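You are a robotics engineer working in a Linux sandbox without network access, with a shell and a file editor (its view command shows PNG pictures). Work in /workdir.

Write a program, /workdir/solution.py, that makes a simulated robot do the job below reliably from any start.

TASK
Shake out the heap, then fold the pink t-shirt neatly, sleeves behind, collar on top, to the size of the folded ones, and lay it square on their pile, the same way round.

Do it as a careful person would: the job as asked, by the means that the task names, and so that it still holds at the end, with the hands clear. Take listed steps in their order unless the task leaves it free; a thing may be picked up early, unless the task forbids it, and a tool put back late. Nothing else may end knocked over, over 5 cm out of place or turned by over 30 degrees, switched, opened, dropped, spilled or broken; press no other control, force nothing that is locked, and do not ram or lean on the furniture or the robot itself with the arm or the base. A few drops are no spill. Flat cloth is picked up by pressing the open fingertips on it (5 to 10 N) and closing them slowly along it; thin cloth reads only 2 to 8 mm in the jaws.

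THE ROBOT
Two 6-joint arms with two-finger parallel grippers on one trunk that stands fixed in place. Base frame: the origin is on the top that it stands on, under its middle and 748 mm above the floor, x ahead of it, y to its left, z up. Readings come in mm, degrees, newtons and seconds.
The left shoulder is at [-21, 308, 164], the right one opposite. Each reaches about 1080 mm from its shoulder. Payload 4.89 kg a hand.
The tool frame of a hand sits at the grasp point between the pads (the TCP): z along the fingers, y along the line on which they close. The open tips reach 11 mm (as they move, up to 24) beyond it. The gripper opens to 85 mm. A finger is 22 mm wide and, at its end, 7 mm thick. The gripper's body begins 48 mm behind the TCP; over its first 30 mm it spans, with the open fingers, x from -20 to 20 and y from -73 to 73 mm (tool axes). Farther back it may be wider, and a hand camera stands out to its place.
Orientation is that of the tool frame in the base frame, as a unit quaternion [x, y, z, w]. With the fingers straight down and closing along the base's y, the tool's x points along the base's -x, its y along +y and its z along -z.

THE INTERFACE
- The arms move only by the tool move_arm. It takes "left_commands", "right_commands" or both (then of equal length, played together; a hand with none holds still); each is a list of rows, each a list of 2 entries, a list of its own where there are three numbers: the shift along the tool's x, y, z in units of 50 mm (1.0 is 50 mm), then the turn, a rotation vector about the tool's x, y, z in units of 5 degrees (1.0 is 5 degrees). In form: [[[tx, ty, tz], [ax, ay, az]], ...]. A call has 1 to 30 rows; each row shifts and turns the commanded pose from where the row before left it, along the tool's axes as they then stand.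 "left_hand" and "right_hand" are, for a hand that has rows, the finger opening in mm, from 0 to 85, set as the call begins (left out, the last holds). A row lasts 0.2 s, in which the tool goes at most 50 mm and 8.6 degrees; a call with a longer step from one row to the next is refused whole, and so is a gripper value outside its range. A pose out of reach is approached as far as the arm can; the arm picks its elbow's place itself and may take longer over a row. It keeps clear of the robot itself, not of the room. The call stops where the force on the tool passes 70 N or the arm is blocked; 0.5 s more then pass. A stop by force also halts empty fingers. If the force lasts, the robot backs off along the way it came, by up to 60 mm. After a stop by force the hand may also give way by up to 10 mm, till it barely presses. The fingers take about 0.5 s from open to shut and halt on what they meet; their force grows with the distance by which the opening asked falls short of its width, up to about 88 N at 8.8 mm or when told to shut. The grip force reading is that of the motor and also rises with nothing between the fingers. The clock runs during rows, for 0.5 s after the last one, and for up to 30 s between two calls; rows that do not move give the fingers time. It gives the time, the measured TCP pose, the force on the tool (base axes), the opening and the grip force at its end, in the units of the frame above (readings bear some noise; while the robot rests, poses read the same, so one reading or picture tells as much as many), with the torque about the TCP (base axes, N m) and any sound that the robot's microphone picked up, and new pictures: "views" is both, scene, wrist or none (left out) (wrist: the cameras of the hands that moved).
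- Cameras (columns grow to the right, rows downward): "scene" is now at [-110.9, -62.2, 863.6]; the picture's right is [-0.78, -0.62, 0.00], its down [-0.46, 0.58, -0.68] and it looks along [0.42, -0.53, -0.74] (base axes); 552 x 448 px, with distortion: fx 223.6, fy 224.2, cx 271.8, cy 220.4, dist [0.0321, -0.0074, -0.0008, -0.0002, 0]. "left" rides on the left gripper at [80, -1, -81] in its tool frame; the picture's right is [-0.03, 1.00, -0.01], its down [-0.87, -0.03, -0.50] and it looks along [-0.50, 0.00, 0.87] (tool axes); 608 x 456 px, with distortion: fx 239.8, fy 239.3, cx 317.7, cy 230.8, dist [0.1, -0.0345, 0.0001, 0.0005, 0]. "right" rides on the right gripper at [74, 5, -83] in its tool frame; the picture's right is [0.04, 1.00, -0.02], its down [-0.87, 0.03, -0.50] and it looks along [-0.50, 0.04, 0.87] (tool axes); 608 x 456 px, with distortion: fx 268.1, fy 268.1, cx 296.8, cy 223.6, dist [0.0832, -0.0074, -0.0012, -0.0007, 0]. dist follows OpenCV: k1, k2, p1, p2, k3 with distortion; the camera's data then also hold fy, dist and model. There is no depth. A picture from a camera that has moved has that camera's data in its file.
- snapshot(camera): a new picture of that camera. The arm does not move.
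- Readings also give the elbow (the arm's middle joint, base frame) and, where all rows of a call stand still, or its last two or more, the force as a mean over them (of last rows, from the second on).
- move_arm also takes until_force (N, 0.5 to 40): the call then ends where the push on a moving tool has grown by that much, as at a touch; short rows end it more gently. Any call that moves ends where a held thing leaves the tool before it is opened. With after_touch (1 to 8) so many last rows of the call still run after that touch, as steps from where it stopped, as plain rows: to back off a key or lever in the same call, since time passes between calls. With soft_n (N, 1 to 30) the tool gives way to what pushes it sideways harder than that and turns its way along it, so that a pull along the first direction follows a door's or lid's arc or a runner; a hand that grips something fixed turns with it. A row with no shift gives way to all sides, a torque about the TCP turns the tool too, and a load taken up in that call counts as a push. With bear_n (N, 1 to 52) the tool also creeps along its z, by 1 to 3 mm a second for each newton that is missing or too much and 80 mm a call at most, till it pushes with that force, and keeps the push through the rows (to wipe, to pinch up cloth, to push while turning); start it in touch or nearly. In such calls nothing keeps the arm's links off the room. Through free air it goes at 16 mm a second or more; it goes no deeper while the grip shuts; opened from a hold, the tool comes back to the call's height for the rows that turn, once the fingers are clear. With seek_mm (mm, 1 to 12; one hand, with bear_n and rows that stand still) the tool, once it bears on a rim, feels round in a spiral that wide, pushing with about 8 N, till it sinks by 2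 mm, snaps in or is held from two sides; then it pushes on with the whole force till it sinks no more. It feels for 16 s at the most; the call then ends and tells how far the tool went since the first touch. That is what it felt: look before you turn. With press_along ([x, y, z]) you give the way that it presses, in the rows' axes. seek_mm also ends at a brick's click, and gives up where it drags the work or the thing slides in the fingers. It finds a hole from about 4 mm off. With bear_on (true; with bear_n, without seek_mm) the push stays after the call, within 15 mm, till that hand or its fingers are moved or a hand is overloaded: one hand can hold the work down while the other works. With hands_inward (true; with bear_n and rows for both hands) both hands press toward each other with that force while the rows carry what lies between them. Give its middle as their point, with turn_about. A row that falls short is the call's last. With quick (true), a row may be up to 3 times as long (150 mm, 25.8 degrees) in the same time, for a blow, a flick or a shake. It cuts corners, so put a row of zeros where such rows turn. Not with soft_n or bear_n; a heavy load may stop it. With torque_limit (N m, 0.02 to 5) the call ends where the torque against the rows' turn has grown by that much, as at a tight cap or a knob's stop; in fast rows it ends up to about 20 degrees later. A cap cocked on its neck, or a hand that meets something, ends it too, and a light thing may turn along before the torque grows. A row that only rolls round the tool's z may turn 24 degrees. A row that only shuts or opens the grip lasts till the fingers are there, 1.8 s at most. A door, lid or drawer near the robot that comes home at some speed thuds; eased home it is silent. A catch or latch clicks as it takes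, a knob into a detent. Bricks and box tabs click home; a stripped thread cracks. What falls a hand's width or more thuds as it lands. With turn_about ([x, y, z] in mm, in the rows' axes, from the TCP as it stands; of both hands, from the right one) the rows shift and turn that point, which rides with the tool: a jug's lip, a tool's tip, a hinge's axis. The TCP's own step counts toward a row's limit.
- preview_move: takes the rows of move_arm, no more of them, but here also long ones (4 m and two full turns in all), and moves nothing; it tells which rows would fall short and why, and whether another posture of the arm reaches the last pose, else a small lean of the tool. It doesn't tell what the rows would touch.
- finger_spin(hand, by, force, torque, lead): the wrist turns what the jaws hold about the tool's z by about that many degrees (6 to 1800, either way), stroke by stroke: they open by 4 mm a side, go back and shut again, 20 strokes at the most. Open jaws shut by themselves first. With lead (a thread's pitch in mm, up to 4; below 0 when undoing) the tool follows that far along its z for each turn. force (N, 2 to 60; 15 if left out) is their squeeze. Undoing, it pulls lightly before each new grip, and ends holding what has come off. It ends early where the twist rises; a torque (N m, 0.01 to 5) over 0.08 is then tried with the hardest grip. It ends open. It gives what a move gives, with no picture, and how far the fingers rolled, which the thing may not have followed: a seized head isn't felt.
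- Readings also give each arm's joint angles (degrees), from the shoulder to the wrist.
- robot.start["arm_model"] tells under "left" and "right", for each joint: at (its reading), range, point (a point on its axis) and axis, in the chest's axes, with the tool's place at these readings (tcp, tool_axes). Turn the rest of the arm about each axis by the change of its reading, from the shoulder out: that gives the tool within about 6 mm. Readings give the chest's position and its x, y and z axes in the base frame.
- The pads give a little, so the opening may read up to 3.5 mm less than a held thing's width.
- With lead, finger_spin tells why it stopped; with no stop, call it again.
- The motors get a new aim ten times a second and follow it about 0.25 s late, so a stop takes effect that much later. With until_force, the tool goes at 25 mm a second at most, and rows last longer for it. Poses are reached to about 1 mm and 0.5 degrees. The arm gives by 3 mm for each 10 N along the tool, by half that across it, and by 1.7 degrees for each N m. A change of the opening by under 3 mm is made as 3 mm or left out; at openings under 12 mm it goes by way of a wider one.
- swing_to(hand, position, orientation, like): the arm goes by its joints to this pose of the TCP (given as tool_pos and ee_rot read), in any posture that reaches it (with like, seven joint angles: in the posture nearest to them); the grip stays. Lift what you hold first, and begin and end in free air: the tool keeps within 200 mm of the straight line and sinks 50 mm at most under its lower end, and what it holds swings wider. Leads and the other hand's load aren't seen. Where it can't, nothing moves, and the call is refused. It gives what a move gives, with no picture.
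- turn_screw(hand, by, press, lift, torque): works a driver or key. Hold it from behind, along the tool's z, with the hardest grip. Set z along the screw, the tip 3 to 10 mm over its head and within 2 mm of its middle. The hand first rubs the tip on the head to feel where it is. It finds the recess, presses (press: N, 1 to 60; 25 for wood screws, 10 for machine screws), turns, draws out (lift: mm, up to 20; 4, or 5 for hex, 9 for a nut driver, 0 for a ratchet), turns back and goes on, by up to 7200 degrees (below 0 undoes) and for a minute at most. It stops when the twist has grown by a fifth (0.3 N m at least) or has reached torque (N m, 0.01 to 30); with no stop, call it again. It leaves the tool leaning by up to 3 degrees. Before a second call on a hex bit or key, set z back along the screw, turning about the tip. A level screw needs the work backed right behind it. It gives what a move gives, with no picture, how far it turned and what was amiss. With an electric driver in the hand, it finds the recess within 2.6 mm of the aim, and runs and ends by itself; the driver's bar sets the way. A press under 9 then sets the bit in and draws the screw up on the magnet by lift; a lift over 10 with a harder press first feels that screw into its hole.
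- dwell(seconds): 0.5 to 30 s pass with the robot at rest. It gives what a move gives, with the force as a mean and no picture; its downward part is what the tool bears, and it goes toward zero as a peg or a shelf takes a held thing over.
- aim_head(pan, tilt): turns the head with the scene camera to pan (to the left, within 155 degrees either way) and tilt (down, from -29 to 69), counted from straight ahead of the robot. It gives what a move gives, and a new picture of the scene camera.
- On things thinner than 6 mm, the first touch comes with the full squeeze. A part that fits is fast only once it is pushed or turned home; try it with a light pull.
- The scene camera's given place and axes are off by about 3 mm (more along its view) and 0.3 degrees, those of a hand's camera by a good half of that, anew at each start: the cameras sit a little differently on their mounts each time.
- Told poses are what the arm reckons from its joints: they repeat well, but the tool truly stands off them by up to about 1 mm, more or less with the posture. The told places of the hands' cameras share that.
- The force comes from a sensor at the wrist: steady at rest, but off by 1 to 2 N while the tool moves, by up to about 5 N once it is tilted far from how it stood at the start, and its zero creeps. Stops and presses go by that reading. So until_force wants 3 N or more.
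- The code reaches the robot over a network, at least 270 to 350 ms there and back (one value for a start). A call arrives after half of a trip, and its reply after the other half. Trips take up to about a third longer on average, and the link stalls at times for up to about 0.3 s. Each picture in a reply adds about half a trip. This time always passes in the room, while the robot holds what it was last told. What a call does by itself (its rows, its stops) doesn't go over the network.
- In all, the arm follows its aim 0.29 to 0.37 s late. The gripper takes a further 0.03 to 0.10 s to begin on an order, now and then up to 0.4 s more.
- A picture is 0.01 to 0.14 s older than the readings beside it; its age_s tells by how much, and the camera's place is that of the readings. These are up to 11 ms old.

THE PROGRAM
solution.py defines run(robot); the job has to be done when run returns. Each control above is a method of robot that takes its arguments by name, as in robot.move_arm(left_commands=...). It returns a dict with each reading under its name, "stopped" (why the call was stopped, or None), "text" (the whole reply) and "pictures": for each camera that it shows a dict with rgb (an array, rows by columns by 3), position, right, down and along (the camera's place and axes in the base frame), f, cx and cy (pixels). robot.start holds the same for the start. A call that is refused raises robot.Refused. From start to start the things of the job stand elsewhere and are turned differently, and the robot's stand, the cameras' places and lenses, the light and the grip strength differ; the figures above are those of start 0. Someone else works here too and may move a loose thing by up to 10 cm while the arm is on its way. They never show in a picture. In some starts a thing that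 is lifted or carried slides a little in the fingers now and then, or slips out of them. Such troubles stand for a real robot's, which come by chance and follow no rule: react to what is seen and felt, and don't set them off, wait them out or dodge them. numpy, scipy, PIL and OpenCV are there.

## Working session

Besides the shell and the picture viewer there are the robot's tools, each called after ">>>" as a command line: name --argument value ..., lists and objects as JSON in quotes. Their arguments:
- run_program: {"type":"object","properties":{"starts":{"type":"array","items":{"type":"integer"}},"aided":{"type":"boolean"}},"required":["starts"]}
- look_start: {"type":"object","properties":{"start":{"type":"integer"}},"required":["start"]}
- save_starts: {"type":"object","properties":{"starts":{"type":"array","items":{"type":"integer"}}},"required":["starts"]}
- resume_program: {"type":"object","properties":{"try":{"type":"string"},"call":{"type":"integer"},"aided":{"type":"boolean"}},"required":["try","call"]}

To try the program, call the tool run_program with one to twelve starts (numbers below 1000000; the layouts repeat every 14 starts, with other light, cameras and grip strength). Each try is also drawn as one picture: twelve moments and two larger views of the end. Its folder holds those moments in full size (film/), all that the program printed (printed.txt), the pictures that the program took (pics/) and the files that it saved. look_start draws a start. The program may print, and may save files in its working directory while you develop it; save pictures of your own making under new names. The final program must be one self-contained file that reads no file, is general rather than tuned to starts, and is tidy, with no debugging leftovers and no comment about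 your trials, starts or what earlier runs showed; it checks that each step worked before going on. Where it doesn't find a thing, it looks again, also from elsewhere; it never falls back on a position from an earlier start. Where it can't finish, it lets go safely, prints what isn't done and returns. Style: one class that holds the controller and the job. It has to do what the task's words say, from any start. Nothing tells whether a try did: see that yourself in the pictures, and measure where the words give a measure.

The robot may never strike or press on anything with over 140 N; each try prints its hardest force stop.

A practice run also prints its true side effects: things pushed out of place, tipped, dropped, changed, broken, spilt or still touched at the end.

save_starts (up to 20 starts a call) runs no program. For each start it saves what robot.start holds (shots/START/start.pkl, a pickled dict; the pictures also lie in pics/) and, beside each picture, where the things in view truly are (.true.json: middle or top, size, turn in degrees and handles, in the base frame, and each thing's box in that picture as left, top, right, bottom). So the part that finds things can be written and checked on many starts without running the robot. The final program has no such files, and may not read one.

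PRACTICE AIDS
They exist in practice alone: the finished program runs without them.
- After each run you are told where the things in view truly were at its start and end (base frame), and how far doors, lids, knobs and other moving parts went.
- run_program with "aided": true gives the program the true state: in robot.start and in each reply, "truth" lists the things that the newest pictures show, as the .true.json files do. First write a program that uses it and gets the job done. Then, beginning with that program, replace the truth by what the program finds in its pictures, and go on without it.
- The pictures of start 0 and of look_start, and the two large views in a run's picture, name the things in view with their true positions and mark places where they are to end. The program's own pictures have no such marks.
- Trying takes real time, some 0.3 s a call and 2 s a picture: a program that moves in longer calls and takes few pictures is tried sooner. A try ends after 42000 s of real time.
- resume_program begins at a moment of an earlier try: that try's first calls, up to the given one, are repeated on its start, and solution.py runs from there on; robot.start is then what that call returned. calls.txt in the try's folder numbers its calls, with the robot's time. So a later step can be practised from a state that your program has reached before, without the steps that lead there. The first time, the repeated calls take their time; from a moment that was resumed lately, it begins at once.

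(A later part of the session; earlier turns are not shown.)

```bash
cd /workdir/dev && cat p3_shapes.py
```

```text
# ---------------------------------------------------------------- shirt shapes

def mirrored(half):
    """A whole anticlockwise outline from its left half, which runs from the collar down."""
    half = np.array(half, float)
    return np.vstack([half, (half * [1, -1])[-2:0:-1]])


# Both outlines start between the neck points, with x toward the collar; they are scaled to what is seen.
FOLDED = mirrored([[-11, 0], [-8, 28], [0, 51], [-20, 92], [-110, 88], [-210, 82], [-220, 72], [-220, 0]])
SPREAD = mirrored([[-11, 0], [-8, 28], [0, 52], [-37, 136], [-115, 247], [-192, 190], [-170, 158],
                   [-430, 159], [-430, 0]])
NECK, SHOULDER, CUFF_TOP, CUFF_LOW, ARMPIT, HEM = SPREAD[2:8]
FOLDED_SIZE = vec(220, 176)
PILE_HEIGHT = 28.0


def guess_piles(picture, z, region):
    """Likely frames of a folded yellow shirt in one picture, the best first."""
    colours, shown = top_view(picture, z)
    colours = cv2.GaussianBlur(colours * np.float32([1.6, 0.8, 0.45]), (0, 0), 1.5)[::2, ::2]
    shown, region, places = morph(shown, cv2.MORPH_ERODE, 8)[::2, ::2], region[::2, ::2], MAP[::2, ::2]
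    slopes = np.gradient(colours, axis=(0, 1))
    edges = [np.minimum(np.linalg.norm(slopes[0] * c + slopes[1] * s, axis=-1) / 0.045, 1) * shown
             for c, s in (toward(a).astype(np.float32) for a in np.arange(12) * 15)]
    edges = [cv2.GaussianBlur(edge - 0.5 * edges[(k + 6) % 12], (0, 0), 0.8) for k, edge in enumerate(edges)]
    mean = cv2.blur(colours[..., :2], (27, 27))
    spread = np.sqrt(np.maximum(cv2.blur(colours[..., :2] ** 2, (27, 27)) - mean ** 2, 0).sum(axis=-1))
    yellow = (mean[..., 0] > -0.55) & (mean[..., 1] < -0.28) & (spread < 0.07) & shown & region
    yellow[:40], yellow[-40:], yellow[:, :40], yellow[:, -40:] = False, False, False, False
    rows, columns = np.nonzero(yellow)
    if len(rows) == 0:
        return []
    ring = resample(FOLDED, 10)
    middle = vec(FOLDED[:, 0].min() / 2, 0)
    guesses = []
    for angle in np.arange(-180.0, 180, 6):
        turned = to_world(vec(0, 0, angle), ring - middle)
        score = sum(edges[round(heading(n) / 15) % 12][rows + round(p[0] / (2 * CELL)), columns + round(p[1] / (2 * CELL))]
                    for p, n in zip(turned, normals(turned, 1))) / len(ring)
        k = np.argmax(score)
        guesses.append((score[k], vec(to_world(vec(places[rows[k], columns[k]], angle), -middle), angle)))
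    guesses.sort(key=lambda guess: -guess[0])
    best = guesses[0]
    opposite = next(g for g in guesses if abs(wrap(g[1][2] - best[1][2])) > 150)
    return [frame for score, frame in (best, opposite) if score > 0.2]


def fit_pile(pictures, frame, z, size=None):
    """Fit the folded outline to where the top shirt's colour ends; without a size, also its size and height."""
    ring = resample(FOLDED, 6)
    inner = np.stack(np.meshgrid(np.arange(-170, -60, 10), np.arange(-50, 51, 10)), -1).reshape(-1, 2)
    views = []
    for picture in pictures:
        colours = log_colour(picture)
        top = sample(picture, colours, to_world(frame, inner), z)
        if np.isfinite(top).mean() > 0.5:
            unlike = np.linalg.norm((colours - np.nanmedian(top, axis=0)) / [0.07, 0.2, 0.7], axis=-1)
            views.append((picture, np.minimum(unlike / 1.6, 1).astype(np.float32), colours))
    if not views:
        return None

    def unpack(step):
        if size is not None:
            return frame + step * [1, 1, 0.5], size, z
        return frame + step[:3] * [1, 1, 0.5], 1 + step[3:5] / 150, z + step[5]

    def contrast(step, width):
        where, scale, height = unpack(step)
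        points = to_world(where, ring * scale)
        probes = points + np.array([-1, -0.4, 0.4, 1])[:, None, None] * width * normals(points, 1)
        total = 0.0
        for picture, unlike, _ in views:
            u, v, shown = project(picture, np.dstack([probes, np.full(probes.shape[:2], height)]))
            total += np.mean(vec(-1, -1, 1, 1) @ cv2.remap(unlike, u, v, cv2.INTER_LINEAR)
                             * shown.all(axis=0)) / 2
        return total / len(views) - 2e-5 * np.sum(step[3:] ** 2)

    step = np.zeros(6 if size is None else 3)
    for width in (12.0, 5.0):
        simplex = np.vstack([step, step + 0.6 * width * np.eye(len(step))])
        step = optimize.minimize(lambda s: -contrast(s, width), step, method="Nelder-Mead",
                                 options={"initial_simplex": simplex, "xatol": 0.2, "fatol": 1e-3}).x
    where, scale, height = unpack(step)
    # The neck band shows as dark arcs round the middle of the collar end.
    arcs = np.arange(40.0, 84, 2)[:, None, None] * np.array([toward(a) for a in range(130, 231, 5)]) * [1, 0.85]
    band = 0.0
    for picture, _, colours in views:
        light = sample(picture, colours, to_world(where, arcs * scale), height + 6)[..., 2]
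        band += np.mean(np.nan_to_num(np.abs(light[4:] + light[:-4] - 2 * light[2:-2]))) / len(views)
    return {"frame": where, "size": scale, "z": height, "contrast": contrast(step, 5.0), "band": band}


def find_pile(pictures, z, region, size=None):
    """The top shirt of the pile, searched for in the first picture and fitted in all of them."""
    fits = [fit_pile(pictures, frame, z, size) for frame in guess_piles(pictures[0], z, region)]
    fits = [fit for fit in fits if fit and fit["contrast"] > 0.2]
    return max(fits, key=lambda fit: fit["contrast"] + 2 * fit["band"], default=None)


def match(ring, stretch, near=None):
    """Where a stretch of the shirt's outline lies along a seen one: (misfit in mm, the shirt's frame).

    With near, only placings close to that frame count.
    """
    best = np.inf, None
    seen = ring[:, 0] + 1j * ring[:, 1]
    for scale in (0.94, 0.97, 1.0, 1.03, 1.06):
        corners = scale * (np.array(stretch, float) @ [1, 1j])
        run = vec(0, np.cumsum(np.abs(np.diff(corners))))
        part = np.interp(np.arange(0, run[-1], CELL), run, corners)
        windows = seen[(np.arange(len(seen))[:, None] + np.arange(len(part))) % len(seen)]
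        middles, centred = windows.mean(axis=1), part - part.mean()
        turns = np.exp(1j * np.angle(windows @ centred.conj()))
        misfit = np.sqrt(np.mean(np.abs(windows - middles[:, None] - turns[:, None] * centred) ** 2, axis=1))
        origins = middles - turns * part.mean() / scale
        if near is not None:
            expected = to_world(near, [part.mean().real, part.mean().imag]) @ [1, 1j]
            misfit[(np.abs(middles - expected) > 35) | (np.abs(wrap(np.angle(turns, deg=True) - near[2])) > 25)] = np.inf
        k = np.argmin(misfit)
        if misfit[k] < best[0]:
            best = misfit[k], vec(origins[k].real, origins[k].imag, np.angle(turns[k], deg=True))
    return best


def hull(ring):
    return resample(cv2.convexHull(ring.astype(np.float32))[:, 0].astype(float), CELL)


def nearest(ring, point):
    return int(np.argmin(np.linalg.norm(ring - point, axis=1)))


def outside(ring, point):
    """How far a point lies outside an outline; below zero within it."""
    return -cv2.pointPolygonTest(ring.astype(np.float32), tuple(map(float, point)), True)


def edge_at(ring, index):
    """A place to take hold of: a point of the outline and the way out of the cloth there."""
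    return ring[index % len(ring)], normals(ring, 10)[index % len(ring)]


def find_sleeve(ring):
    """Match one flat sleeve with its shoulder and the neck."""
    stretch = np.vstack([SPREAD[-2:], SPREAD[:6], CUFF_LOW + 10 * unit(ARMPIT - CUFF_LOW)])
    return min(match(ring, stretch), match(ring, stretch[::-1] * [1, -1]), key=lambda m: m[0])


def shoulder_holds(ring, frame, reach, least_slope):
    """On each side of the neck, the outermost place up to reach mm from it where the top edge lies bare.

    The edge counts as bare while it slopes away from the neck by least_slope or more.
    A hold is the place on the table, the way that the shirt's x points there, and the place on the shirt.
    """
    holds = []
    seam = vec(0, np.cumsum(np.linalg.norm(np.diff(SPREAD[2:5], axis=0), axis=1)))
    for side in (1, -1):
        first = nearest(ring, to_world(frame, NECK * [1, side]))
        edge = ring[(first + side * np.arange(round((reach + 26) / CELL))) % len(ring)]
        x, y = (to_frame(frame, edge) * [1, side]).T
        slope = ndimage.gaussian_filter1d(np.degrees(np.arctan2(-np.gradient(x), np.gradient(y))), 2)
        astray = (slope < least_slope) | (slope > 80)
        astray[:16], astray[-1] = False, True
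        k = np.argmax(astray)
        k = max(k - (22 if slope[k] < least_slope else 12), 6)
        twist = side * (np.mean(slope[max(k - 8, 0):k + 9]) - 28)
        holds.append((edge[k], frame[2] + twist, vec(*[np.interp(k * CELL, seam, c) for c in SPREAD[2:5].T]) * [1, side]))
    return holds


def hem_holds(ring, angle, inset):
    """Holds near both corners of the hem of a shirt that lies at about that angle."""
    frame = settle(ring, angle, np.arange(40, 120, 10), turn=False)
    local = to_frame(frame, ring)
    half = np.ptp(local[local[:, 0] < 60, 1]) / 2
    points = [ring[nearest(local, vec(-20, side * (half - inset)))] for side in (-1, 1)]
    facing = heading(points[0] - points[1]) - 90
    return [(point, facing, vec(0, side * (HEM[1] - inset))) for point, side in zip(points, (1, -1))]


def far_holds(ring, free, angle):
    """Holds at two free tips of any outline that lie far apart, above all along the given angle."""
    points = ring[free]
    apart = distance.squareform(distance.pdist(to_frame(vec(0, 0, angle), points) * [1.6, 1]))
    tips = points[list(np.unravel_index(np.argmax(apart), apart.shape))]
    if abs(wrap(heading(tips[0] - tips[1]) - 90 - angle)) > 90:
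        tips = tips[::-1]
    facing = heading(tips[0] - tips[1]) - 90
    return [(tip - 22 * edge_at(ring, nearest(ring, tip))[1], facing, vec(0, y)) for tip, y in zip(tips, (190, -190))]


def find_collar(ring, near):
    end = NECK + 28 * unit(SHOULDER - NECK)
    return match(ring, np.vstack([end * [1, -1], SPREAD[-2:], SPREAD[:3], end]), near)


def sides_at(local, stations):
    """The left and the right ends of an outline's cuts at these x; zero where there is no cloth."""
    cuts = [local[np.abs(local[:, 0] - x) < 3, 1] for x in stations]
    return np.array([(cut.max(), cut.min()) if len(cut) else (0, 0) for cut in cuts]).T


def settle(ring, angle, stations, turn=True):
    """The frame at the middle of an outline's straight rear end, with x along its sides, which run at about that angle.

    The sides are taken at the stations, counted from that end; without turn the angle is kept.
    """
    frame = vec(ring.mean(axis=0), angle)
    for _ in range(2):
        x, y = to_frame(frame, ring).T
        frame[:2] = to_world(frame, [np.median(x[(np.abs(y) < 60) & (x < x.mean())]), 0])
        middles = sides_at(to_frame(frame, ring), stations).mean(axis=0)
        slope, offset = np.polyfit(stations, middles, 1) if turn else (0, np.median(middles))
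        frame = vec(to_world(frame, [0, offset]), frame[2] + np.degrees(np.arctan(slope)))
    return frame


def judge_spread(ring, angle):
    """A laid-out shirt's frame, and by how many mm its body and its sleeves fail to lie flat at their worst."""
    stations = np.arange(70, 200, 10)
    foot = settle(ring, angle, stations)
    left, right = sides_at(to_frame(foot, ring), stations)
    scale = np.clip(np.median(left - right) / (2 * HEM[1]), 0.96, 1.06)
    frame = vec(to_world(foot, [-scale * HEM[0], 0]), foot[2])

    def lacking(*marks):
        return max(outside(ring, to_world(frame, scale * mark * [1, side])) - slack for mark, slack in marks for side in (1, -1))

    misfit, collar = find_collar(ring, frame)
    body = max(lacking((NECK, 12), (SHOULDER, 12), (ARMPIT - [40, 0], 4), (HEM, 14)), 5 * (misfit - 3.2))
    sleeves = lacking((CUFF_TOP, 25), (CUFF_LOW, 15))
    return vec(frame[:2], frame[2] if collar is None else heading(collar[:2] - foot[:2])), body, sleeves


def judge_folded(cloth, frame, size):
    """The corners of a folded shirt's box in a frame whose x points to its collar, and what is wrong with its shape."""
    local = to_frame(frame, cloth["outline"])
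    low, high, ring = local.min(axis=0), local.max(axis=0), hull(local)
    top = vec(high[0], (low[1] + high[1]) / 2, 0)
    collar = find_collar(local, top)[1]
    faults = {"of the wrong size": np.abs(high - low - size).max() > 22,
              "not square": max(outside(ring, low), outside(ring, (low[0], high[1]))) > 30,
              "not showing its collar in the middle": collar is None or abs(collar[1] - top[1]) > 24}
    return np.array([low, high]), " and ".join(fault for fault, found in faults.items() if found)
```

```bash
cd /workdir/dev && sed -n 1,420p p5_job.py
```

```text
# ---------------------------------------------------------------- the job

OPEN, JAW, AJAR = 85.0, 40.0, 30.0  # finger openings: to look, to pinch, to let go
PRESS = 7.0
LEANS = np.array([vec(0, 0)] + [lean * toward(way) for lean in (10, 21, 33, 45) for way in range(0, 360, 30)])
LEFT_PARKED = vec(30, 120, 680, 0, 0, 0)
LOOKOUTS = [(vec(320, 120, 500, 0, 27, 0), vec(373, -330, 500, 0, 18, 0)),
            (vec(330, 40, 430, 0, 30, 0), vec(400, -480, 480, 0, 10, 0)),
            (vec(400, 260, 520, 0, 20, 0), vec(400, -150, 520, 0, 10, 0))]
FIXTURES = [np.array([[-40, y - 102], [165, y - 102], [165, y + 102], [-40, y + 102]]) for y in (420, -420)]
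FIXTURES.append(np.array([[-170, -55], [85, -55], [85, 55], [-170, 55]]))
P = dict(cjaw=64, clayers=16, hlayers=4.5, hemin=36, reach1=95, reach=125, bite=22, cuff=32, lean=40, peg=17, carry=58, over=0, tilt=25, hemgrip=27, hlean=30, hbite=36, hline=2, span=66, aside=4, sleeves=10, rounds=4)


class Mishap(Exception):
    """A step did not work; the shirt has to be spread out anew."""


class Moved(Exception):
    """The shirt no longer lies where it was seen."""


class GiveUp(Exception):
    """The job can't be finished."""


class ShirtFolder:
    def __init__(self, robot):
        self.robot = robot
        self.reading = robot.start
        self.floor = -4.0    # height of the table's top
        self.wood = {}       # its colour in each hand's camera
        self.table = None    # frame of the table's top
        self.pile = None     # frame, size and height of the pile's top shirt
        self.place = None    # frame of the neck of the spread shirt
        self.shirt = None    # where the shirt is expected
        self.collar = None   # frame at which its neck is expected, where that is known
        self.seen = None     # the shirt as it was seen since the last move

    # ------------------------------------------------------------ moving

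    def pose(self, hand):
        axes = Rotation.from_quat(self.reading[f"{hand}_ee_rot"]).as_matrix()
        lean = unit(-axes[:2, 2]) * np.degrees(np.arccos(min(-axes[2, 2], 1.0)))
        upright = Rotation.from_rotvec([lean[1], -lean[0], 0], degrees=True).as_matrix() @ axes
        joints = self.reading[f"{hand}_joint angles"]
        rough = (joints[6] - joints[0]) * (1 if hand == "left" else -1)
        yaw = rough + wrap(heading(-upright[:, 0]) - rough)
        return vec(self.reading[f"{hand}_tool_pos"] + TIP * axes[:, 2], yaw, lean)

    def holds(self, hand):
        return 0.2 < self.reading[f"{hand}_finger_gap"] < 15

    def send(self, **order):
        self.seen = None
        try:
            self.reading = self.robot.move_arm(**order)
        except self.robot.Refused as refusal:
            raise Mishap(f"a move was refused ({refusal})") from refusal
        if self.reading["stopped"] and "until_force" not in order:
            raise Mishap(self.reading["stopped"])

    def move(self, paths, step=44.0, opening=None, views=None, **options):
        """Take the hands through their lists of poses together, step mm a row; a pose out of reach is passed by."""
        keys = np.array([np.vstack([self.pose(hand), *path]) for hand, path in paths.items()])
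        legs = np.diff(keys, axis=1)
        counts = np.maximum(np.linalg.norm(legs[..., :3], axis=2) / step, np.linalg.norm(legs[..., 3:], axis=2) / 7)
        ends = np.cumsum(np.maximum(counts.max(axis=0), 1))
        rows = int(np.ceil(ends[-1]))
        times = np.linspace(0, ends[-1], rows + 1)
        tracks = interpolate.interp1d(vec(0, ends), keys, axis=1)(times)
        for first in range(0, rows, 30):
            last = min(first + 30, rows)
            order = {f"{hand}_commands": rows_along(track[first:last + 1]) for hand, track in zip(paths, tracks)}
            if opening is not None and first == 0:
                order.update({f"{hand}_hand": opening for hand in paths})
            if views and last == rows:
                order["views"] = views
            self.send(**order, **options)
            off = np.linalg.norm(tracks - [[self.pose(hand)] for hand in paths], axis=2).max(axis=0)
            if off[last] > 12 and not {"bear_n", "until_force"} & set(options):
                passed = np.searchsorted(ends, times[first + np.argmin(off[first:last + 1])], "right") + 1
                if passed >= len(ends):
                    raise Mishap("an arm could not reach")
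                rest = {hand: path[passed:] for hand, path in paths.items()}
                return self.move(rest, np.min(step), None, views, **options)

    def strain(self, hand, pose):
        """How far a pose goes past the joints' ranges or into the robot and the room; with the arm's spheres."""
        shape = arm_shape(hand, pose)
        if shape is None:
            return 500.0, rod(pose[:3], pose[:3], 50, 40)
        joints, inner, outer = shape
        spheres = np.vstack([inner, outer])
        hanging = rod(pose[:3], pose[:3] * [1, 1, 0], 26, 12)
        clear = [gap(spheres, TRUNK) - 15, gap(outer[8:-2], inner[:-3]) - 30, gap(outer[-2:], inner[:-3]) - 6,
                 gap(hanging, inner[4:6]), outer[:16, 2].min() - self.floor - 70]
        if self.table is not None:
            clear.append(-(to_frame(self.table, outer[:, :2])[:, 0] + outer[:, 3]).max() - 10)
        beyond = np.maximum(np.maximum(JOINT_LOW - joints, joints - JOINT_HIGH), 0)
        return 5 * beyond.sum() - np.minimum(clear, 0).sum(), spheres

    def trouble(self, paths):
        """The worst strain and crowding on the straight ways through the hands' poses."""
        count = len(next(iter(paths.values())))
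        keys = np.array([paths.get(hand, [self.pose(hand)] * count) for hand in HANDS])
        run = vec(0, np.cumsum(np.linalg.norm(np.diff(keys, axis=1) * [1, 1, 1, 2, 4, 4], axis=2).max(axis=0) + 1))
        worst = 0.0
        for poses in interpolate.interp1d(run, keys.swapaxes(0, 1), axis=0)(np.arange(run[-1], 20, -45)):
            (left, a), (right, b) = (self.strain(hand, pose) for hand, pose in zip(HANDS, poses))
            worst = max(worst, 10 * (left + right) + crowding(gap(a, b)))
        return worst

    def rise(self, hand, height=120.0):
        pose = self.pose(hand)
        pose[2] = max(pose[2], self.floor + height)
        return pose

    def travel(self, goals, **options):
        """Take empty hands up and over to their goals, by the first way that keeps the arms clear."""
        starts = np.array([self.rise(hand) for hand in goals])
        ends = np.array(list(goals.values()))
        turning, leading = vec(0, 0, 0, 1, 1, 1), np.eye(len(goals))[:, :1]
        best_cost, best = np.inf, None
        for share in (0.5, turning, 1 - turning, leading, 1 - leading):
            way = {hand: [a, via, b] for hand, a, via, b in zip(goals, starts, starts + share * (ends - starts), ends)}
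            cost = self.trouble(way)
            if cost < best_cost:
                best_cost, best = cost, way
            if cost < 10:
                break
        self.move(best, **options)

    def leanings(self, hand, pose, level=False):
        """The pose with each of the added leans, their costs and the arm's spheres; level keeps both tips level."""
        leans = to_world(vec(0, 0, pose[3]), LEANS[np.abs(LEANS[:, 1]) < 1] if level else LEANS)
        poses = pose + np.pad(leans, ((0, 0), (4, 0)))
        strains, spheres = zip(*(self.strain(hand, trial) for trial in poses))
        return poses, 10 * np.array(strains) + np.sum(leans ** 2, axis=1) / (12 if level else 40), spheres

    def ease(self, hand, pose):
        poses, costs, _ = self.leanings(hand, pose)
        return poses[np.argmin(costs)]

    def turnings(self, hand, path):
        """The steps to choose from for each way round in which a hand can follow a path."""
        turned = (np.array(path) + vec(0, 0, 0, 180 * half_turns, 0, 0) for half_turns in range(-3, 4))
        return [[self.leanings(hand, pose, k < 2) for k, pose in enumerate(poses)] for poses in turned
                if all(abs(pose[3] - heading(pose[:3] - ARM_FOOT[hand])) < 150 for pose in poses)]

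    def plan(self, *options):
        """Choose among pairs of paths and share them out among the hands, turned and leant as the arms do best.

        A path begins with the poses above and on the place that is pinched. A single one goes to the right hand.
        """
        pairs = []
        for paths in options:
            if len(paths) == 2:
                for a, b in (paths, paths[::-1]):
                    pairs += itertools.product(self.turnings("left", a), self.turnings("right", b))
            else:
                idle = [part[:1] for part in self.leanings("left", self.pose("left"))]
                pairs += [([idle] * len(steps), steps) for steps in self.turnings("right", paths[0])]
        best_cost, best = np.inf, None
        for pair in pairs:
            cost, left, right = cheapest_leans(*pair)
            chosen = {"left": left, "right": right} if len(options[0]) == 2 else {"right": right}
            trouble = self.trouble(chosen) if cost < best_cost else np.inf
            if trouble < 330 and cost + trouble < best_cost:
                best_cost, best = cost + trouble, chosen
        self.note("plan", cost=best_cost, paths=best)
        if best is None:
            raise Mishap("the arms can't follow the path")
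        return best

    # ------------------------------------------------------------ looking

    def pictures(self):
        """The hands' pictures of the last move, each with its tool's frame and the table's colour as seen from afar."""
        pictures = []
        for hand in HANDS:
            if hand in self.reading["pictures"]:
                picture = dict(self.reading["pictures"][hand], tool=tool_frame(self.pose(hand)))
                if self.pose(hand)[2] > 200:
                    self.wood[hand] = wood_colour(picture, self.floor)
                pictures.append(dict(picture, wood=self.wood[hand]))
        return pictures

    def top(self):
        local = to_frame(self.table, MAP)
        return (local[..., 0] < 4) & (local[..., 0] > -780) & (local[..., 1] > -4) & (local[..., 1] < 1100)

    def pile_mask(self):
        return fill(to_world(self.pile["frame"], FOLDED * self.pile["size"]))

    def pile_size(self):
        return self.pile["size"] * FOLDED_SIZE

    def pile_box(self):
        """Two corners of the pile's box in its frame; its rounded edges reach a little beyond the fitted outline."""
        length, width = self.pile_size() + [5, 10]
        return np.array([[-length, -width / 2], [0, width / 2]])

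    def pink_on_pile(self):
        return find_pink(self.view_pile(), self.pile["z"] + 22, morph(self.pile_mask(), cv2.MORPH_DILATE, 60))

    def pink_in(self, pictures, height=4.0):
        return find_pink(pictures, self.floor + height, self.top() & ~morph(self.pile_mask(), cv2.MORPH_DILATE, 18))

    def look(self, height=4.0):
        """Look at the shirt with both hands; where it isn't wholly in view, look again from elsewhere."""
        if self.seen:
            return self.seen
        for elsewhere in (vec(400, -260), vec(400, 0), vec(400, 200), None):
            x, y = to_frame(self.table, self.shirt)
            x, y = np.clip(to_world(self.table, [min(x, -200), y]), [350, -260], [600, 200])
            self.travel({"left": self.ease("left", vec(x, y + 150, 430, -90, 0, 0)),
                         "right": self.ease("right", vec(x, y - 150, 430, 90, 0, 0))}, opening=OPEN, views="wrist")
            cloth = self.pink_in(self.pictures(), height)
            self.note("look", cloth=cloth)
            expected, self.shirt = self.shirt, cloth["middle"] if cloth else elsewhere
            if cloth and (cloth["whole"] or np.linalg.norm(self.shirt - expected) < 50):
                self.seen = dict(cloth, confirmed=np.linalg.norm(self.shirt - expected) < 3)
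                return self.seen
        raise GiveUp("the pink shirt is not to be seen on the table")

    def still_there(self, cloth):
        """Whether the hands above the cloth see its edge where it was."""
        shifts = []
        for picture in self.pictures():
            now, ring = self.pink_in([picture]), cloth["outline"]
            shown = project(picture, np.column_stack([ring, np.full(len(ring), self.floor)]))[2]
            near = ring[shown & (np.linalg.norm(ring - picture["tool"][0][:2], axis=1) < 60)]
            if now and len(near):
                shifts.append(np.percentile([abs(outside(now["outline"], point)) for point in near], 75))
        return max(shifts, default=np.inf) < 15

    def survey(self):
        """Find the table, the pile and the heap, and choose where to work."""
        for left, right in LOOKOUTS:
            self.travel({"left": left, "right": right}, opening=OPEN, views="wrist")
            pictures = self.pictures()
            self.table = find_table(pictures, self.floor)
            self.pile = find_pile(pictures[:1], self.floor + PILE_HEIGHT, self.top(), vec(1, 1))
            heap = self.pile and self.pink_in(pictures)
            if heap:
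                self.shirt = heap["middle"]
                self.feel_table(heap)
                self.table = find_table(pictures, self.floor)
                if self.measure_pile():
                    self.place = self.choose_place()
                    return
        raise GiveUp("the pink heap and the pile were not both found")

    def clearance(self):
        """Map of the distance to the pile and to what the robot stands on."""
        taken = np.any([self.pile_mask()] + [fill(polygon) for polygon in FIXTURES], axis=0)
        return (ndimage.distance_transform_edt(~taken) - ndimage.distance_transform_edt(taken)) * CELL

    def feel_table(self, heap):
        free = (self.clearance() > 90) & morph(self.top() & ~heap["mask"], cv2.MORPH_ERODE, 130)
        spot = MAP[free][nearest(MAP[free], vec(420, 0))]
        self.move({"left": [vec(330, 250, 500, 0, 0, 0)] * 2,
                   "right": [vec(spot, 180, 0, 0, 0), vec(spot, 15, 0, 0, 0)]}, opening=JAW)
        self.press(["right"])
        self.floor = self.pose("right")[2] + 2.5

    def view_pile(self):
        """Two pictures of the pile from the right hand."""
        middle = to_world(self.pile["frame"], [-FOLDED_SIZE[0] / 2, 0])
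        self.travel({"right": self.rise("right", 230), "left": LEFT_PARKED}, opening=OPEN)
        pictures = []
        for offset, lean in ((vec(60, 10), vec(28, 0)), (vec(156, -86), vec(38, -10))):
            self.travel({"right": self.ease("right", vec(middle + offset, 270, 0, lean))}, views="wrist")
            pictures += self.pictures()
        return pictures

    def measure_pile(self):
        pile = find_pile(self.view_pile(), self.floor + PILE_HEIGHT, self.top())
        self.note("pile", pile=pile, floor=self.floor)
        self.pile = pile or self.pile
        return pile is not None

    def choose_place(self):
        """The frame in which to spread the shirt, with the most room for it and for the hands that fold it."""
        clearance = self.clearance()
        body = np.vstack([resample(SPREAD, 30) * [1, 0.95], [HEM - [55, 5], (HEM - [55, 5]) * [1, -1]]])
        grips = np.array([p * [1, s] for p in (vec(-5, 66), vec(-60, 168), vec(-120, 212), vec(-410, 156)) for s in (1, -1)])
        origins = np.stack(np.meshgrid(np.arange(250, 600, 10), np.arange(-480, -100, 10)), -1).reshape(-1, 1, 2)
        best_score, best = -np.inf, None
        for angle in range(-120, -95, 3):
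            points = origins + to_world(vec(0, 0, angle), np.vstack([grips, body]))
            free = ndimage.map_coordinates(clearance, np.moveaxis((points - MAP_ORIGIN) / CELL, -1, 0), order=0)
            local, n = to_frame(self.table, points), len(grips)
            feet = np.hstack([np.linalg.norm(points[:, :n] - foot[:2], axis=2) for foot in ARM_FOOT.values()])
            room = np.hstack([free[:, :n] - 62, free[:, n:] - 20, -local[:, :n, 0] - 90, local[..., 1] - 100,
                              feet - 270, (900 - feet) / 2])
            score = -np.exp(-room / 15).sum(axis=1) - 0.05 * abs(angle + 108)
            if score.max() > best_score:
                best_score, best = score.max(), vec(origins[np.argmax(score), 0], angle)
        return best

    # ------------------------------------------------------------ handling cloth

    def grip_poses(self, point, outward, bite, thickness=2.0, jaw=JAW):
        """Poses above and on an edge of the cloth: one fingertip on it, bite mm in, and the other on the table."""
        spot = point + (jaw / 2 - bite) * toward(outward)
        cant = np.degrees(thickness / (jaw + 7)) * toward(outward)
        return [vec(spot, self.floor + 120, outward + 90, 0, 0), vec(spot, self.floor + 3 + thickness / 2, outward + 90, cant)]

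    def parting(self, pose, way):
        """The poses that draw opened fingers off the cloth."""
        return [pose + vec(25 * way, 15, 0, 0, 0), pose + vec(45 * way, 115, 0, -0.5 * pose[4:])]

    def press(self, hands):
        """Let the fingertips sink until they bear on what is under them."""
        for _ in range(8):
            self.move({hand: [self.pose(hand)] * 3 for hand in hands}, bear_n=PRESS)
            if min(self.reading[f"{hand}_contact_force"][2] for hand in hands) > PRESS - 2.5:
                return
        raise Mishap("the fingers met nothing")

    def pinch(self, paths, cloth, jaw=JAW):
        """Pinch the cloth where the paths begin. A pinch that catches nothing draws the cloth nearer and is repeated."""
        self.travel({hand: path[0] for hand, path in paths.items()}, opening=OPEN, views="wrist")
        self.note("hover", cloth=cloth, paths=paths)
        if not (cloth["confirmed"] or self.still_there(cloth)):
            raise Moved()
        spots = {hand: path[1] for hand, path in paths.items()}
        for _ in range(3):
            self.move({hand: [spot + vec(0, 0, 18, 0, 0, 0), spot] for hand, spot in spots.items()},
                      step=vec(40, 7), opening=jaw)
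            self.press(spots)
            self.move({hand: [self.pose(hand)] for hand in spots}, opening=0, bear_n=PRESS)
            spots = {hand: spot for hand, spot in spots.items() if not self.holds(hand)}
            if not spots:
                return
            self.move({hand: [self.pose(hand) + vec(0, 0, 50, 0, 0, 0)] for hand in spots})
            self.move({hand: [self.pose(hand)] for hand in spots}, opening=jaw)
        raise Mishap("a pinch caught no cloth")

    def carry(self, paths, first, last, **options):
        """Follow a stretch of the paths, and make sure that the cloth came along."""
        self.move({hand: path[first:last] for hand, path in paths.items()}, **options)
        if not all(self.holds(hand) for hand in paths):
            raise Mishap("the cloth slipped from the fingers")

    def let_go(self, paths):
        self.move({hand: [self.pose(hand), self.pose(hand), *path[-2:]] for hand, path in paths.items()},
                  step=25.0, opening=AJAR)

    def put_down(self):
        """Trail what the hands still hold up onto the free part of the table, and let go."""
        shut = {hand: self.pose(hand) for hand in HANDS if self.reading[f"{hand}_finger_gap"] < 15}
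        held = [pose[:3] for hand, pose in shut.items() if self.holds(hand) and pose[2] > self.floor + 35]
        if held:
            anchor = np.mean(held, axis=0)
            stops = [vec(anchor[:2], 430), vec(to_world(self.place, [-380, 0]), 430), vec(self.place[:2], self.floor + 30)]
            with contextlib.suppress(Mishap):
                self.move({hand: [self.ease(hand, vec(pose[:3] + stop - anchor, pose[3], 0, 0)) for stop in stops]
                           for hand, pose in shut.items()}, step=30.0)
        with contextlib.suppress(Mishap):
            self.move({hand: [self.pose(hand)] * 3 + [self.rise(hand, 150)] for hand in HANDS}, opening=JAW)

    # ------------------------------------------------------------ spreading

    def draw_out(self, cloth):
        """Pull the heap along the table by the corner that sticks out of it farthest."""
        ring = cloth["outline"]
        spokes = ring - cloth["middle"]
        point, outward = edge_at(ring, np.argmax(np.linalg.norm(spokes, axis=1) + 0.3 * spokes @ toward(30)))
        above, on = self.grip_poses(point, heading(outward), 37)
        pull = to_world(self.table, vec(-230, to_frame(self.table, point)[1] + 520)) - on[:2]
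        outset = 156 * toward(heading(pull) - np.clip(wrap(heading(pull) - heading(point - cloth["middle"])) - 55, 0, 20))
        path = [above, on] + [on + vec(shift, rise, 0, 0, 0) for shift, rise in ((outset, 70), (0.88 * pull, 70), (pull, 14))]
        self.travel({"left": vec(350, 470, 430, -90, 0, 0)})
        paths = self.plan([path + self.parting(path[-1], unit(pull))])
        self.pinch(paths, cloth)
        self.carry(paths, 2, -2, step=35.0)
        self.let_go(paths)
        self.shirt, self.collar = on[:2] + pull - 230 * unit(pull), None

    def shake_out(self, cloth, holds, place, flip, peg):
        """Lift the shirt by two places on one end, shake it, and lay it down with that end at a place."""
        mirror, liftings, layings = vec(1, -1 if flip else 1), [], []
        lopsided = (holds[0][2] + holds[1][2])[1] * mirror[1]
        slack = max(np.linalg.norm(holds[0][2] - holds[1][2]) - np.linalg.norm(holds[0][0] - holds[1][0]), 0) / 2 + 6
        for point, facing, spot in holds:
            above, on = self.grip_poses(point, facing, peg)
            liftings.append([above, on, above + vec(-60 * toward(facing), 134, 0, 0, 0)])
            x, y = spot * mirror - [peg / 2, 0]
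            y += 2 * np.sign(y)
            laying = [vec(to_world(place, [x - back, y - aside * lopsided]), self.floor + height, place[2] + 90 + 180 * flip, 0, 0)
                      for back, aside, height in ((210, 0.5, min(525 + x, 490)), (450, 0.6, 435 + x),
                                                  (360, 0.9, 358 + x), (130, 1, 53), (0, 0, 14))]
            sagging = laying[0] - vec(slack * np.sign(y) * toward(place[2] + 90), 0, 0, 0, 0)
            layings.append([sagging] + laying + self.parting(laying[-1], toward(place[2])))
        paths = self.plan(*joined(liftings, layings, 4))
        self.pinch(paths, cloth)
        self.carry(paths, 2, 6)
        # The hands part until the edge between them is straight, and keep that distance.
        self.carry(paths, 6, 7, step=5.0, until_force=5)
        if self.reading["stopped"]:
            for hand, path in paths.items():
                path[6:, :2] += self.pose(hand)[:2] - path[6, :2] + 3 * unit(path[5, :2] - path[6, :2])
        dips = vec(1, 1, 0, 0, 1, 1, 0, 0)[:, None] * vec(0, 0, 80, 0, 0, 0)
        self.carry({hand: path[6] - dips for hand, path in paths.items()}, 0, None, step=140.0, quick=True)
        self.carry(paths, 7, -2, step=35.0)
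        self.let_go(paths)
        self.shirt, self.collar = to_world(self.place, [HEM[0] / 2, 0]), self.place

    def untangle(self, cloth):
        """Open up a shirt whose shoulders can't be made out."""
        ring = cloth["outline"]
        if cloth["area"] < 50000 and cloth["middle"][1] < -200:
            return self.draw_out(cloth)
        clearance = ndimage.map_coordinates(self.clearance(), ((ring - MAP_ORIGIN) / CELL).T, order=0)
        free = (clearance > 50) & (to_frame(self.table, ring)[:, 0] < -70)
```

```bash
cd /workdir/dev && sed -n 421,900p p5_job.py; cat devbase.py x9.py
```

```text
        if free.sum() < 50:
            raise GiveUp("the shirt lies where the hands can't get at it")
        self.shake_out(cloth, far_holds(ring, free, self.place[2]), self.place, False, JAW / 2)
        self.collar = None

    def find_neck(self, ring):
        """The frame of the shirt's neck, if its outline shows it."""
        misfit, frame = find_sleeve(ring)
        if misfit > 4.5 and self.collar is not None:
            misfit, frame = find_collar(ring, self.collar)
        self.note("sleeve", misfit=misfit, frame=frame)
        return frame if misfit <= 4.5 else None

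    def spread(self):
        """Shake the shirt out until it lies flat on its face: by the shoulders, and by the hem where that is not enough."""
        lays = 0
        for _ in range(14):
            cloth = self.look()
            ring, face_up = cloth["outline"], cloth["print"] > 600
            if lays and cloth["area"] > 100000 and not face_up:
                self.collar, body, sleeves = judge_spread(ring, self.place[2])
                self.note("flat", frame=self.collar, flaw=body, sleeves=sleeves)
                if body < 2 + 2 * lays and sleeves < (P["sleeves"] if lays < P["rounds"] else 14 * lays):
                    return
                if lays % 3 == 0 and body > 2 + 2 * lays:
                    foot = vec(to_world(self.place, [HEM[0], 0]), self.place[2] + 180)
                    self.shake_out(cloth, hem_holds(ring, self.place[2], P["hemin"]), foot, False, 22)
                else:
                    self.shake_out(cloth, shoulder_holds(ring, self.collar, P["reach"], -25), self.place, False, P["peg"])
                lays += 1
            elif (neck := self.find_neck(ring)) is not None:
                self.shake_out(cloth, shoulder_holds(ring, neck, P["reach1"], 0), self.place,
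                               face_up or self.collar is None or abs(wrap(neck[2] - self.place[2])) > 90, P["peg"])
                lays += 1
            else:
                self.untangle(cloth)
                lays = 0
        raise GiveUp("the shirt would not lie flat")

    # ------------------------------------------------------------ folding

    def fold(self, cloth, grips, line, inward, height, lean, thickness=2.0):
        """Carry two places on the cloth's edge, each with its bite, over a line given by a point and the way across."""
        paths = []
        for point, bite in grips:
            above, on = self.grip_poses(point, heading(-inward), bite, thickness, max(JAW, bite + 6))
            arm = (line - on[:2]) @ inward
            arc = ((0.34, 0.45 * arm, 0.2), (0.9, 0.75 * arm, 0.5), (1.6, 0.45 * arm, 0.85), (2, 0, 1))
            path = [above, on] + [vec(on[:4] + vec(share * arm * inward, max(rise, height), 0), tilt * lean * inward)
                                  for share, rise, tilt in arc]
            paths.append(path + self.parting(path[-1], inward))
        paths = self.plan(paths)
        self.pinch(paths, cloth, max(JAW, bite + 6))
        self.carry(paths, 2, -2, step=30.0)
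        self.let_go(paths)

    def fold_side(self, side):
        """Fold one side in, with its sleeve: first the left one as the shirt lies, then the right."""
        cloth, angle = self.look(), self.collar[2]
        width, stations = self.pile_size()[1], np.arange(50, 200, 10)
        frame = settle(cloth["outline"], angle, stations, turn=False)
        local = to_frame(frame, cloth["outline"]) * [1, side]
        # Pinching draws the shirt toward the hands, and the line with it.
        line = width / 2 + 10 if side > 0 else np.median(sides_at(local, stations)[1]) + width + 10
        x, sleeve = local[np.argmax(local @ [-1, 1]), 0] + P["hemgrip"], local[local[:, 0] > 300]
        grips = [(sleeve[np.argmax(sleeve[:, 1])], P["cuff"]), (vec(x, sides_at(local, [x + 8])[0]), P["bite"])]
        self.fold(cloth, [(to_world(frame, point * [1, side]), bite) for point, bite in grips],
                  to_world(frame, [0, side * line]), -side * toward(angle + 90), 16, P["lean"])
        edge = sides_at(to_frame(frame, self.look()["outline"]) * [1, side], np.arange(20, 390, 60))
        self.note("side", line=line, edge=edge[0], width=edge[0] - edge[1])
        if np.ptp(edge[0]) > 24 or abs(np.median(edge[0]) - line) > 25:
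            raise Mishap("a side did not fold in straight")

    def fold_in_half(self):
        """Lay the collar end over onto the hem."""
        cloth = self.look()
        ring = cloth["outline"]
        frame = settle(ring, self.collar[2], np.arange(40, 380, 10))
        grips = [(ring[nearest(ring, to_world(frame, [-HEM[0] - 10, y]))], P["hbite"]) for y in (P["span"], -P["span"])]
        length = np.mean([to_frame(frame, point)[0] for point, _ in grips])
        self.note("strip", frame=frame, length=length)
        self.fold(cloth, grips, to_world(frame, [length / 2 + P["hline"], 0]), -toward(frame[2]), 24, P["hlean"], P["hlayers"])
        self.collar, self.shirt = vec(frame[:2], wrap(frame[2] + 180)), to_world(frame, [length / 4, 0])
        self.look(12)

    def stack(self):
        """Lift the folded shirt by the corners of its open end and drape it on the pile."""
        self.measure_pile()
        cloth = self.look(12)
        ring = hull(cloth["outline"])
        packet, pile = settle(ring, self.collar[2], np.arange(30, 170, 10)), self.pile["frame"]
        local, back, liftings, layings = to_frame(packet, ring), -toward(packet[2]), [], []
        start = -(self.pile_size()[0] + local[:, 0].max()) / 2
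        self.note("packet", frame=packet, length=local[:, 0].max(), sides=sides_at(local, np.arange(20, 200, 40)))
        fault = judge_folded(cloth, packet, self.pile_size() + [0, 8])[1]
        if fault:
            raise Mishap(f"the folded shirt was {fault}")
        for y in (P["span"], -P["span"]):
            length = local[np.abs(local[:, 1] - y) < 10, 0].max()
            hang = length - 0.75 * P["carry"]
            above, on = self.grip_poses(to_world(packet, [length, y]), packet[2], P["carry"], P["clayers"], P["cjaw"])
            held = vec(to_world(packet, [hang + 15, y]), on[2:4], 0, 0)
            liftings.append([above, on, held + vec(0.3 * hang * back, 0.6 * hang, 0, 0, 0), held + vec(0.7 * hang * back, hang + 100, 0, 0, 0)])
            drape = [vec(to_world(pile, [start + hang * s * (1.3 - 0.3 * s) + P["over"] * (1 - s), y - P["aside"]]),
                         self.pile["z"] + 16 + hang * (1 - s) * (1 + 0.3 * s), on[3] + pile[2] - packet[2], s * P["tilt"] * toward(pile[2]))
                     for s in np.linspace(0, 1, 8)]
            layings.append([drape[0] + vec(0, 0, 55, 0, 0, 0), *drape, *self.parting(drape[-1], toward(pile[2]))])
        paths = self.plan(*joined(liftings, layings, 5))
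        self.pinch(paths, cloth, P["cjaw"])
        self.carry(paths, 2, 4, step=30.0)
        self.carry(paths, 4, 8, step=25.0)
        self.carry(paths, 8, 12, step=20.0)
        self.carry(paths, 12, -2, step=20.0)
        self.let_go(paths)

    def inspect(self):
        """Make sure that the shirt lies neatly on the pile; the hands end clear of it."""
        self.travel({"left": vec(350, 250, 430, -90, 0, 0), "right": vec(350, -50, 430, 90, 0, 0)})
        cloth, goal = self.pink_on_pile(), self.pile_box()
        if cloth is None:
            raise Mishap("the shirt did not stay on the pile")
        box, fault = judge_folded(cloth, self.pile["frame"], goal[1] - goal[0])
        self.note("final", off=box - goal, fault=fault)
        if fault or np.abs(box - goal).max() > 22:
            raise Mishap(f"on the pile, the shirt was {fault or 'out of line'}")

    def clear_pile(self):
        """Lift the pink shirt off the pile again, by a shallow pinch where it covers the pile most thickly."""
        cloth = self.pink_on_pile()
        if cloth is None:
            return
        depth = ndimage.distance_transform_edt(cloth["mask"] & self.pile_mask()) * CELL
        if depth.max() > 28:
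            on = vec(MAP[np.unravel_index(np.argmax(depth), depth.shape)], self.pile["z"] + 30, 90, 0, 0)
            self.travel({"left": vec(350, 470, 430, -90, 0, 0)})
            self.pinch(self.plan([on + vec(0, 0, 110, 0, 0, 0), on]), dict(cloth, confirmed=True), AJAR)
            self.put_down()
            self.shirt, self.collar = to_world(self.place, [HEM[0] / 2, 0]), None

    # ------------------------------------------------------------ the whole job

    def work(self):
        steps = [("shaken out", self.spread), ("folded on one side", lambda: self.fold_side(1)),
                 ("folded on the other", lambda: self.fold_side(-1)), ("folded in half", self.fold_in_half),
                 ("laid on the pile", self.stack), ("found to lie square on it", self.inspect)]
        done = setbacks = 0
        try:
            self.survey()
            while done < len(steps):
                try:
                    steps[done][1]()
                    done += 1
                except Moved:
                    continue
                except Mishap as mishap:
                    self.note("MISHAP", what=str(mishap))
                    setbacks += 1
                    if setbacks > 5:
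                        raise
                    self.put_down()
                    if steps[done][1] in (self.stack, self.inspect):
                        self.clear_pile()
                    done = 0
        except (Mishap, GiveUp) as reason:
            self.put_down()
            print(f"Not done ({reason}). The pink t-shirt is not: " + ", ".join(name for name, _ in steps[done:]) + ".")


import time, pickle, traceback
np.set_printoptions(precision=1, suppress=True, linewidth=200)
def say(*a):
    with open("log.txt", "a") as f:
        print(*a, file=f)
def short(v):
    if isinstance(v, dict): return {k: short(x) for k, x in v.items() if k not in ("mask", "outline", "paths", "seen")}
    if isinstance(v, (list, tuple)): return [short(x) for x in v]
    if isinstance(v, np.ndarray): return (v.round(2).tolist() if np.abs(np.nan_to_num(v)).max(initial=0) < 3 else np.nan_to_num(v).round(0).astype(int).tolist()) if v.size < 25 else f"<{len(v)}>"
    if isinstance(v, (float, np.floating)): return round(float(v), 2)
    if isinstance(v, np.generic): return v.item()
    return v
class Dev(ShirtFolder):
    n = 0
    t0 = time.time()
    def send(self, **order):
        hs = [h for h in HANDS if h + "_commands" in order]
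        if any(self.holds(h) for h in hs) and not any(k in order for k in ("bear_n", "quick", "left_hand", "right_hand")): order["views"] = "wrist"
        before = self.reading
        try:
            ShirtFolder.send(self, **order)
        finally:
            self.n += self.reading is not before
            r = self.reading
            say(f"[{self.n} t={r['time_s']:.1f} real={time.time()-self.t0:.0f}] rows={len(order[hs[0]+'_commands'])}", {k: v for k, v in order.items() if "commands" not in k}, "STOP " + r["stopped"] if r["stopped"] else "")
            for h in hs:
                say("    ", h, self.pose(h).round(0).astype(int).tolist(), "F", r[h + "_contact_force"], "gap", r[h + "_finger_gap"], r[h + "_finger_force"], "j", np.round(r[h + "_joint angles"]).astype(int).tolist())
            for line in r["text"].split("\n"):
                if line and not line.startswith(("time_s", "left_", "right_", "left joints allow", "right joints allow", "chest", "head pan")): say("     TEXT", line[:300])
            for t in r.get("truth", []) or []:
                f = lambda v: np.round(v).astype(int).tolist()
                if "pink" in t["name"]:
                    say("      T c", f(t["centre"]), "own", f(t.get("own_corners", [])), "neck", f(t.get("neck", [])), "open", t.get("lies_open"), "top", t["top_z"])
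    def note(self, tag, **kw):
        say(f"NOTE {self.n} {tag}", short(kw))
        pics = self.pictures() if self.reading.get("pictures") else []
        state = {k: v for k, v in self.__dict__.items() if k not in ("robot", "reading")}
        if tag in ("look", "hover", "final", "pile"):
            pickle.dump({"kw": kw, "pics": pics, "state": state, "truth": self.reading.get("truth")}, open(f"n{self.n:03d}_{tag}.pkl", "wb"))
    def view_pile(self):
        pics = ShirtFolder.view_pile(self)
        state = {k: v for k, v in self.__dict__.items() if k not in ("robot", "reading")}
        pickle.dump({"kw": {}, "pics": pics, "state": state, "truth": self.reading.get("truth")}, open(f"n{self.n:03d}_view.pkl", "wb"))
        return pics
    def head(self):
        try:
            self.robot.aim_head(pan=20, tilt=62); self.n += 1
        except self.robot.Refused: pass
    def layout(self):
        tab = [(209,167,-10),(202,227,2),(213,265,40),(278,110,-29),(207,206,-4),(200,259,42),(301,35,-1),(205,223,5),(179,198,84),(219,214,2),(211,183,8),(122,197,5),(149,161,-10),(279,261,34)]
        return int(np.argmin(np.abs((np.array(tab) - self.pile["frame"]) * [1, 1, 2]).sum(1)))
    def still_there(self, cloth):
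        ok = ShirtFolder.still_there(self, cloth)
        if not ok: self.note("MOVED")
        paths = self.last_paths
        if len(paths["right"]) > 16:
            r = self.robot.preview_move(**{h + "_commands": rows_along(p) for h, p in paths.items()})
            if "every row" not in r["text"]: say("     TEXT PREVIEW", r["text"][:400].replace("\n", " "))
        return ok
    def plan(self, *options):
        Dev.last_paths = ShirtFolder.plan(self, *options)
        return Dev.last_paths
def run(robot):
    j = Dev(robot)
    j.head()
    try:
        j.survey()
        k = j.layout()
        P.update({1: dict(), 2: dict(clayers=16), 5: dict(cjaw=64, carry=58, clayers=15), 7: dict(tilt=10), 6: dict(clayers=16, over=15), 8: dict(cjaw=64, carry=58),
                  11: dict(tilt=10, clayers=16), 12: dict(hbite=42), 13: dict(clayers=20, over=-5), 9: dict(hbite=42, cjaw=64, carry=58, clayers=18, tilt=10),
                  10: dict(pat=1, over=-5), 3: dict(pat=1, clayers=16), 0: {}, 4: {}}[k])
        say("LAYOUT", k, P)
        def pat():
            if not P["pat"]: return
            f = settle(hull(j.look(12)["outline"]), j.collar[2], np.arange(30, 170, 10))
            j.travel({"left": vec(350, 470, 430, -90, 0, 0)})
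            for x in (70, 25):
                p = vec(to_world(f, [x, 0]), j.floor + 22, f[2], 0, 0)
                j.travel({"right": p + vec(0, 0, 60, 0, 0, 0)}, opening=70)
                j.move({"right": [p]}, step=15.0); j.press(["right"])
            j.look(12); j.note("patted")
        stages = [j.spread, lambda: j.fold_side(1), lambda: j.fold_side(-1), j.fold_in_half, pat, j.stack]
        moved = 0
        while stages and moved < 5:
            try:
                stages[0](); stages.pop(0)
            except Moved:
                moved += 1
        j.travel({"left": vec(350, 250, 430, -90, 0, 0), "right": vec(350, -50, 430, 90, 0, 0)})
        j.view_pile()
    except Exception:
        say(traceback.format_exc())
```

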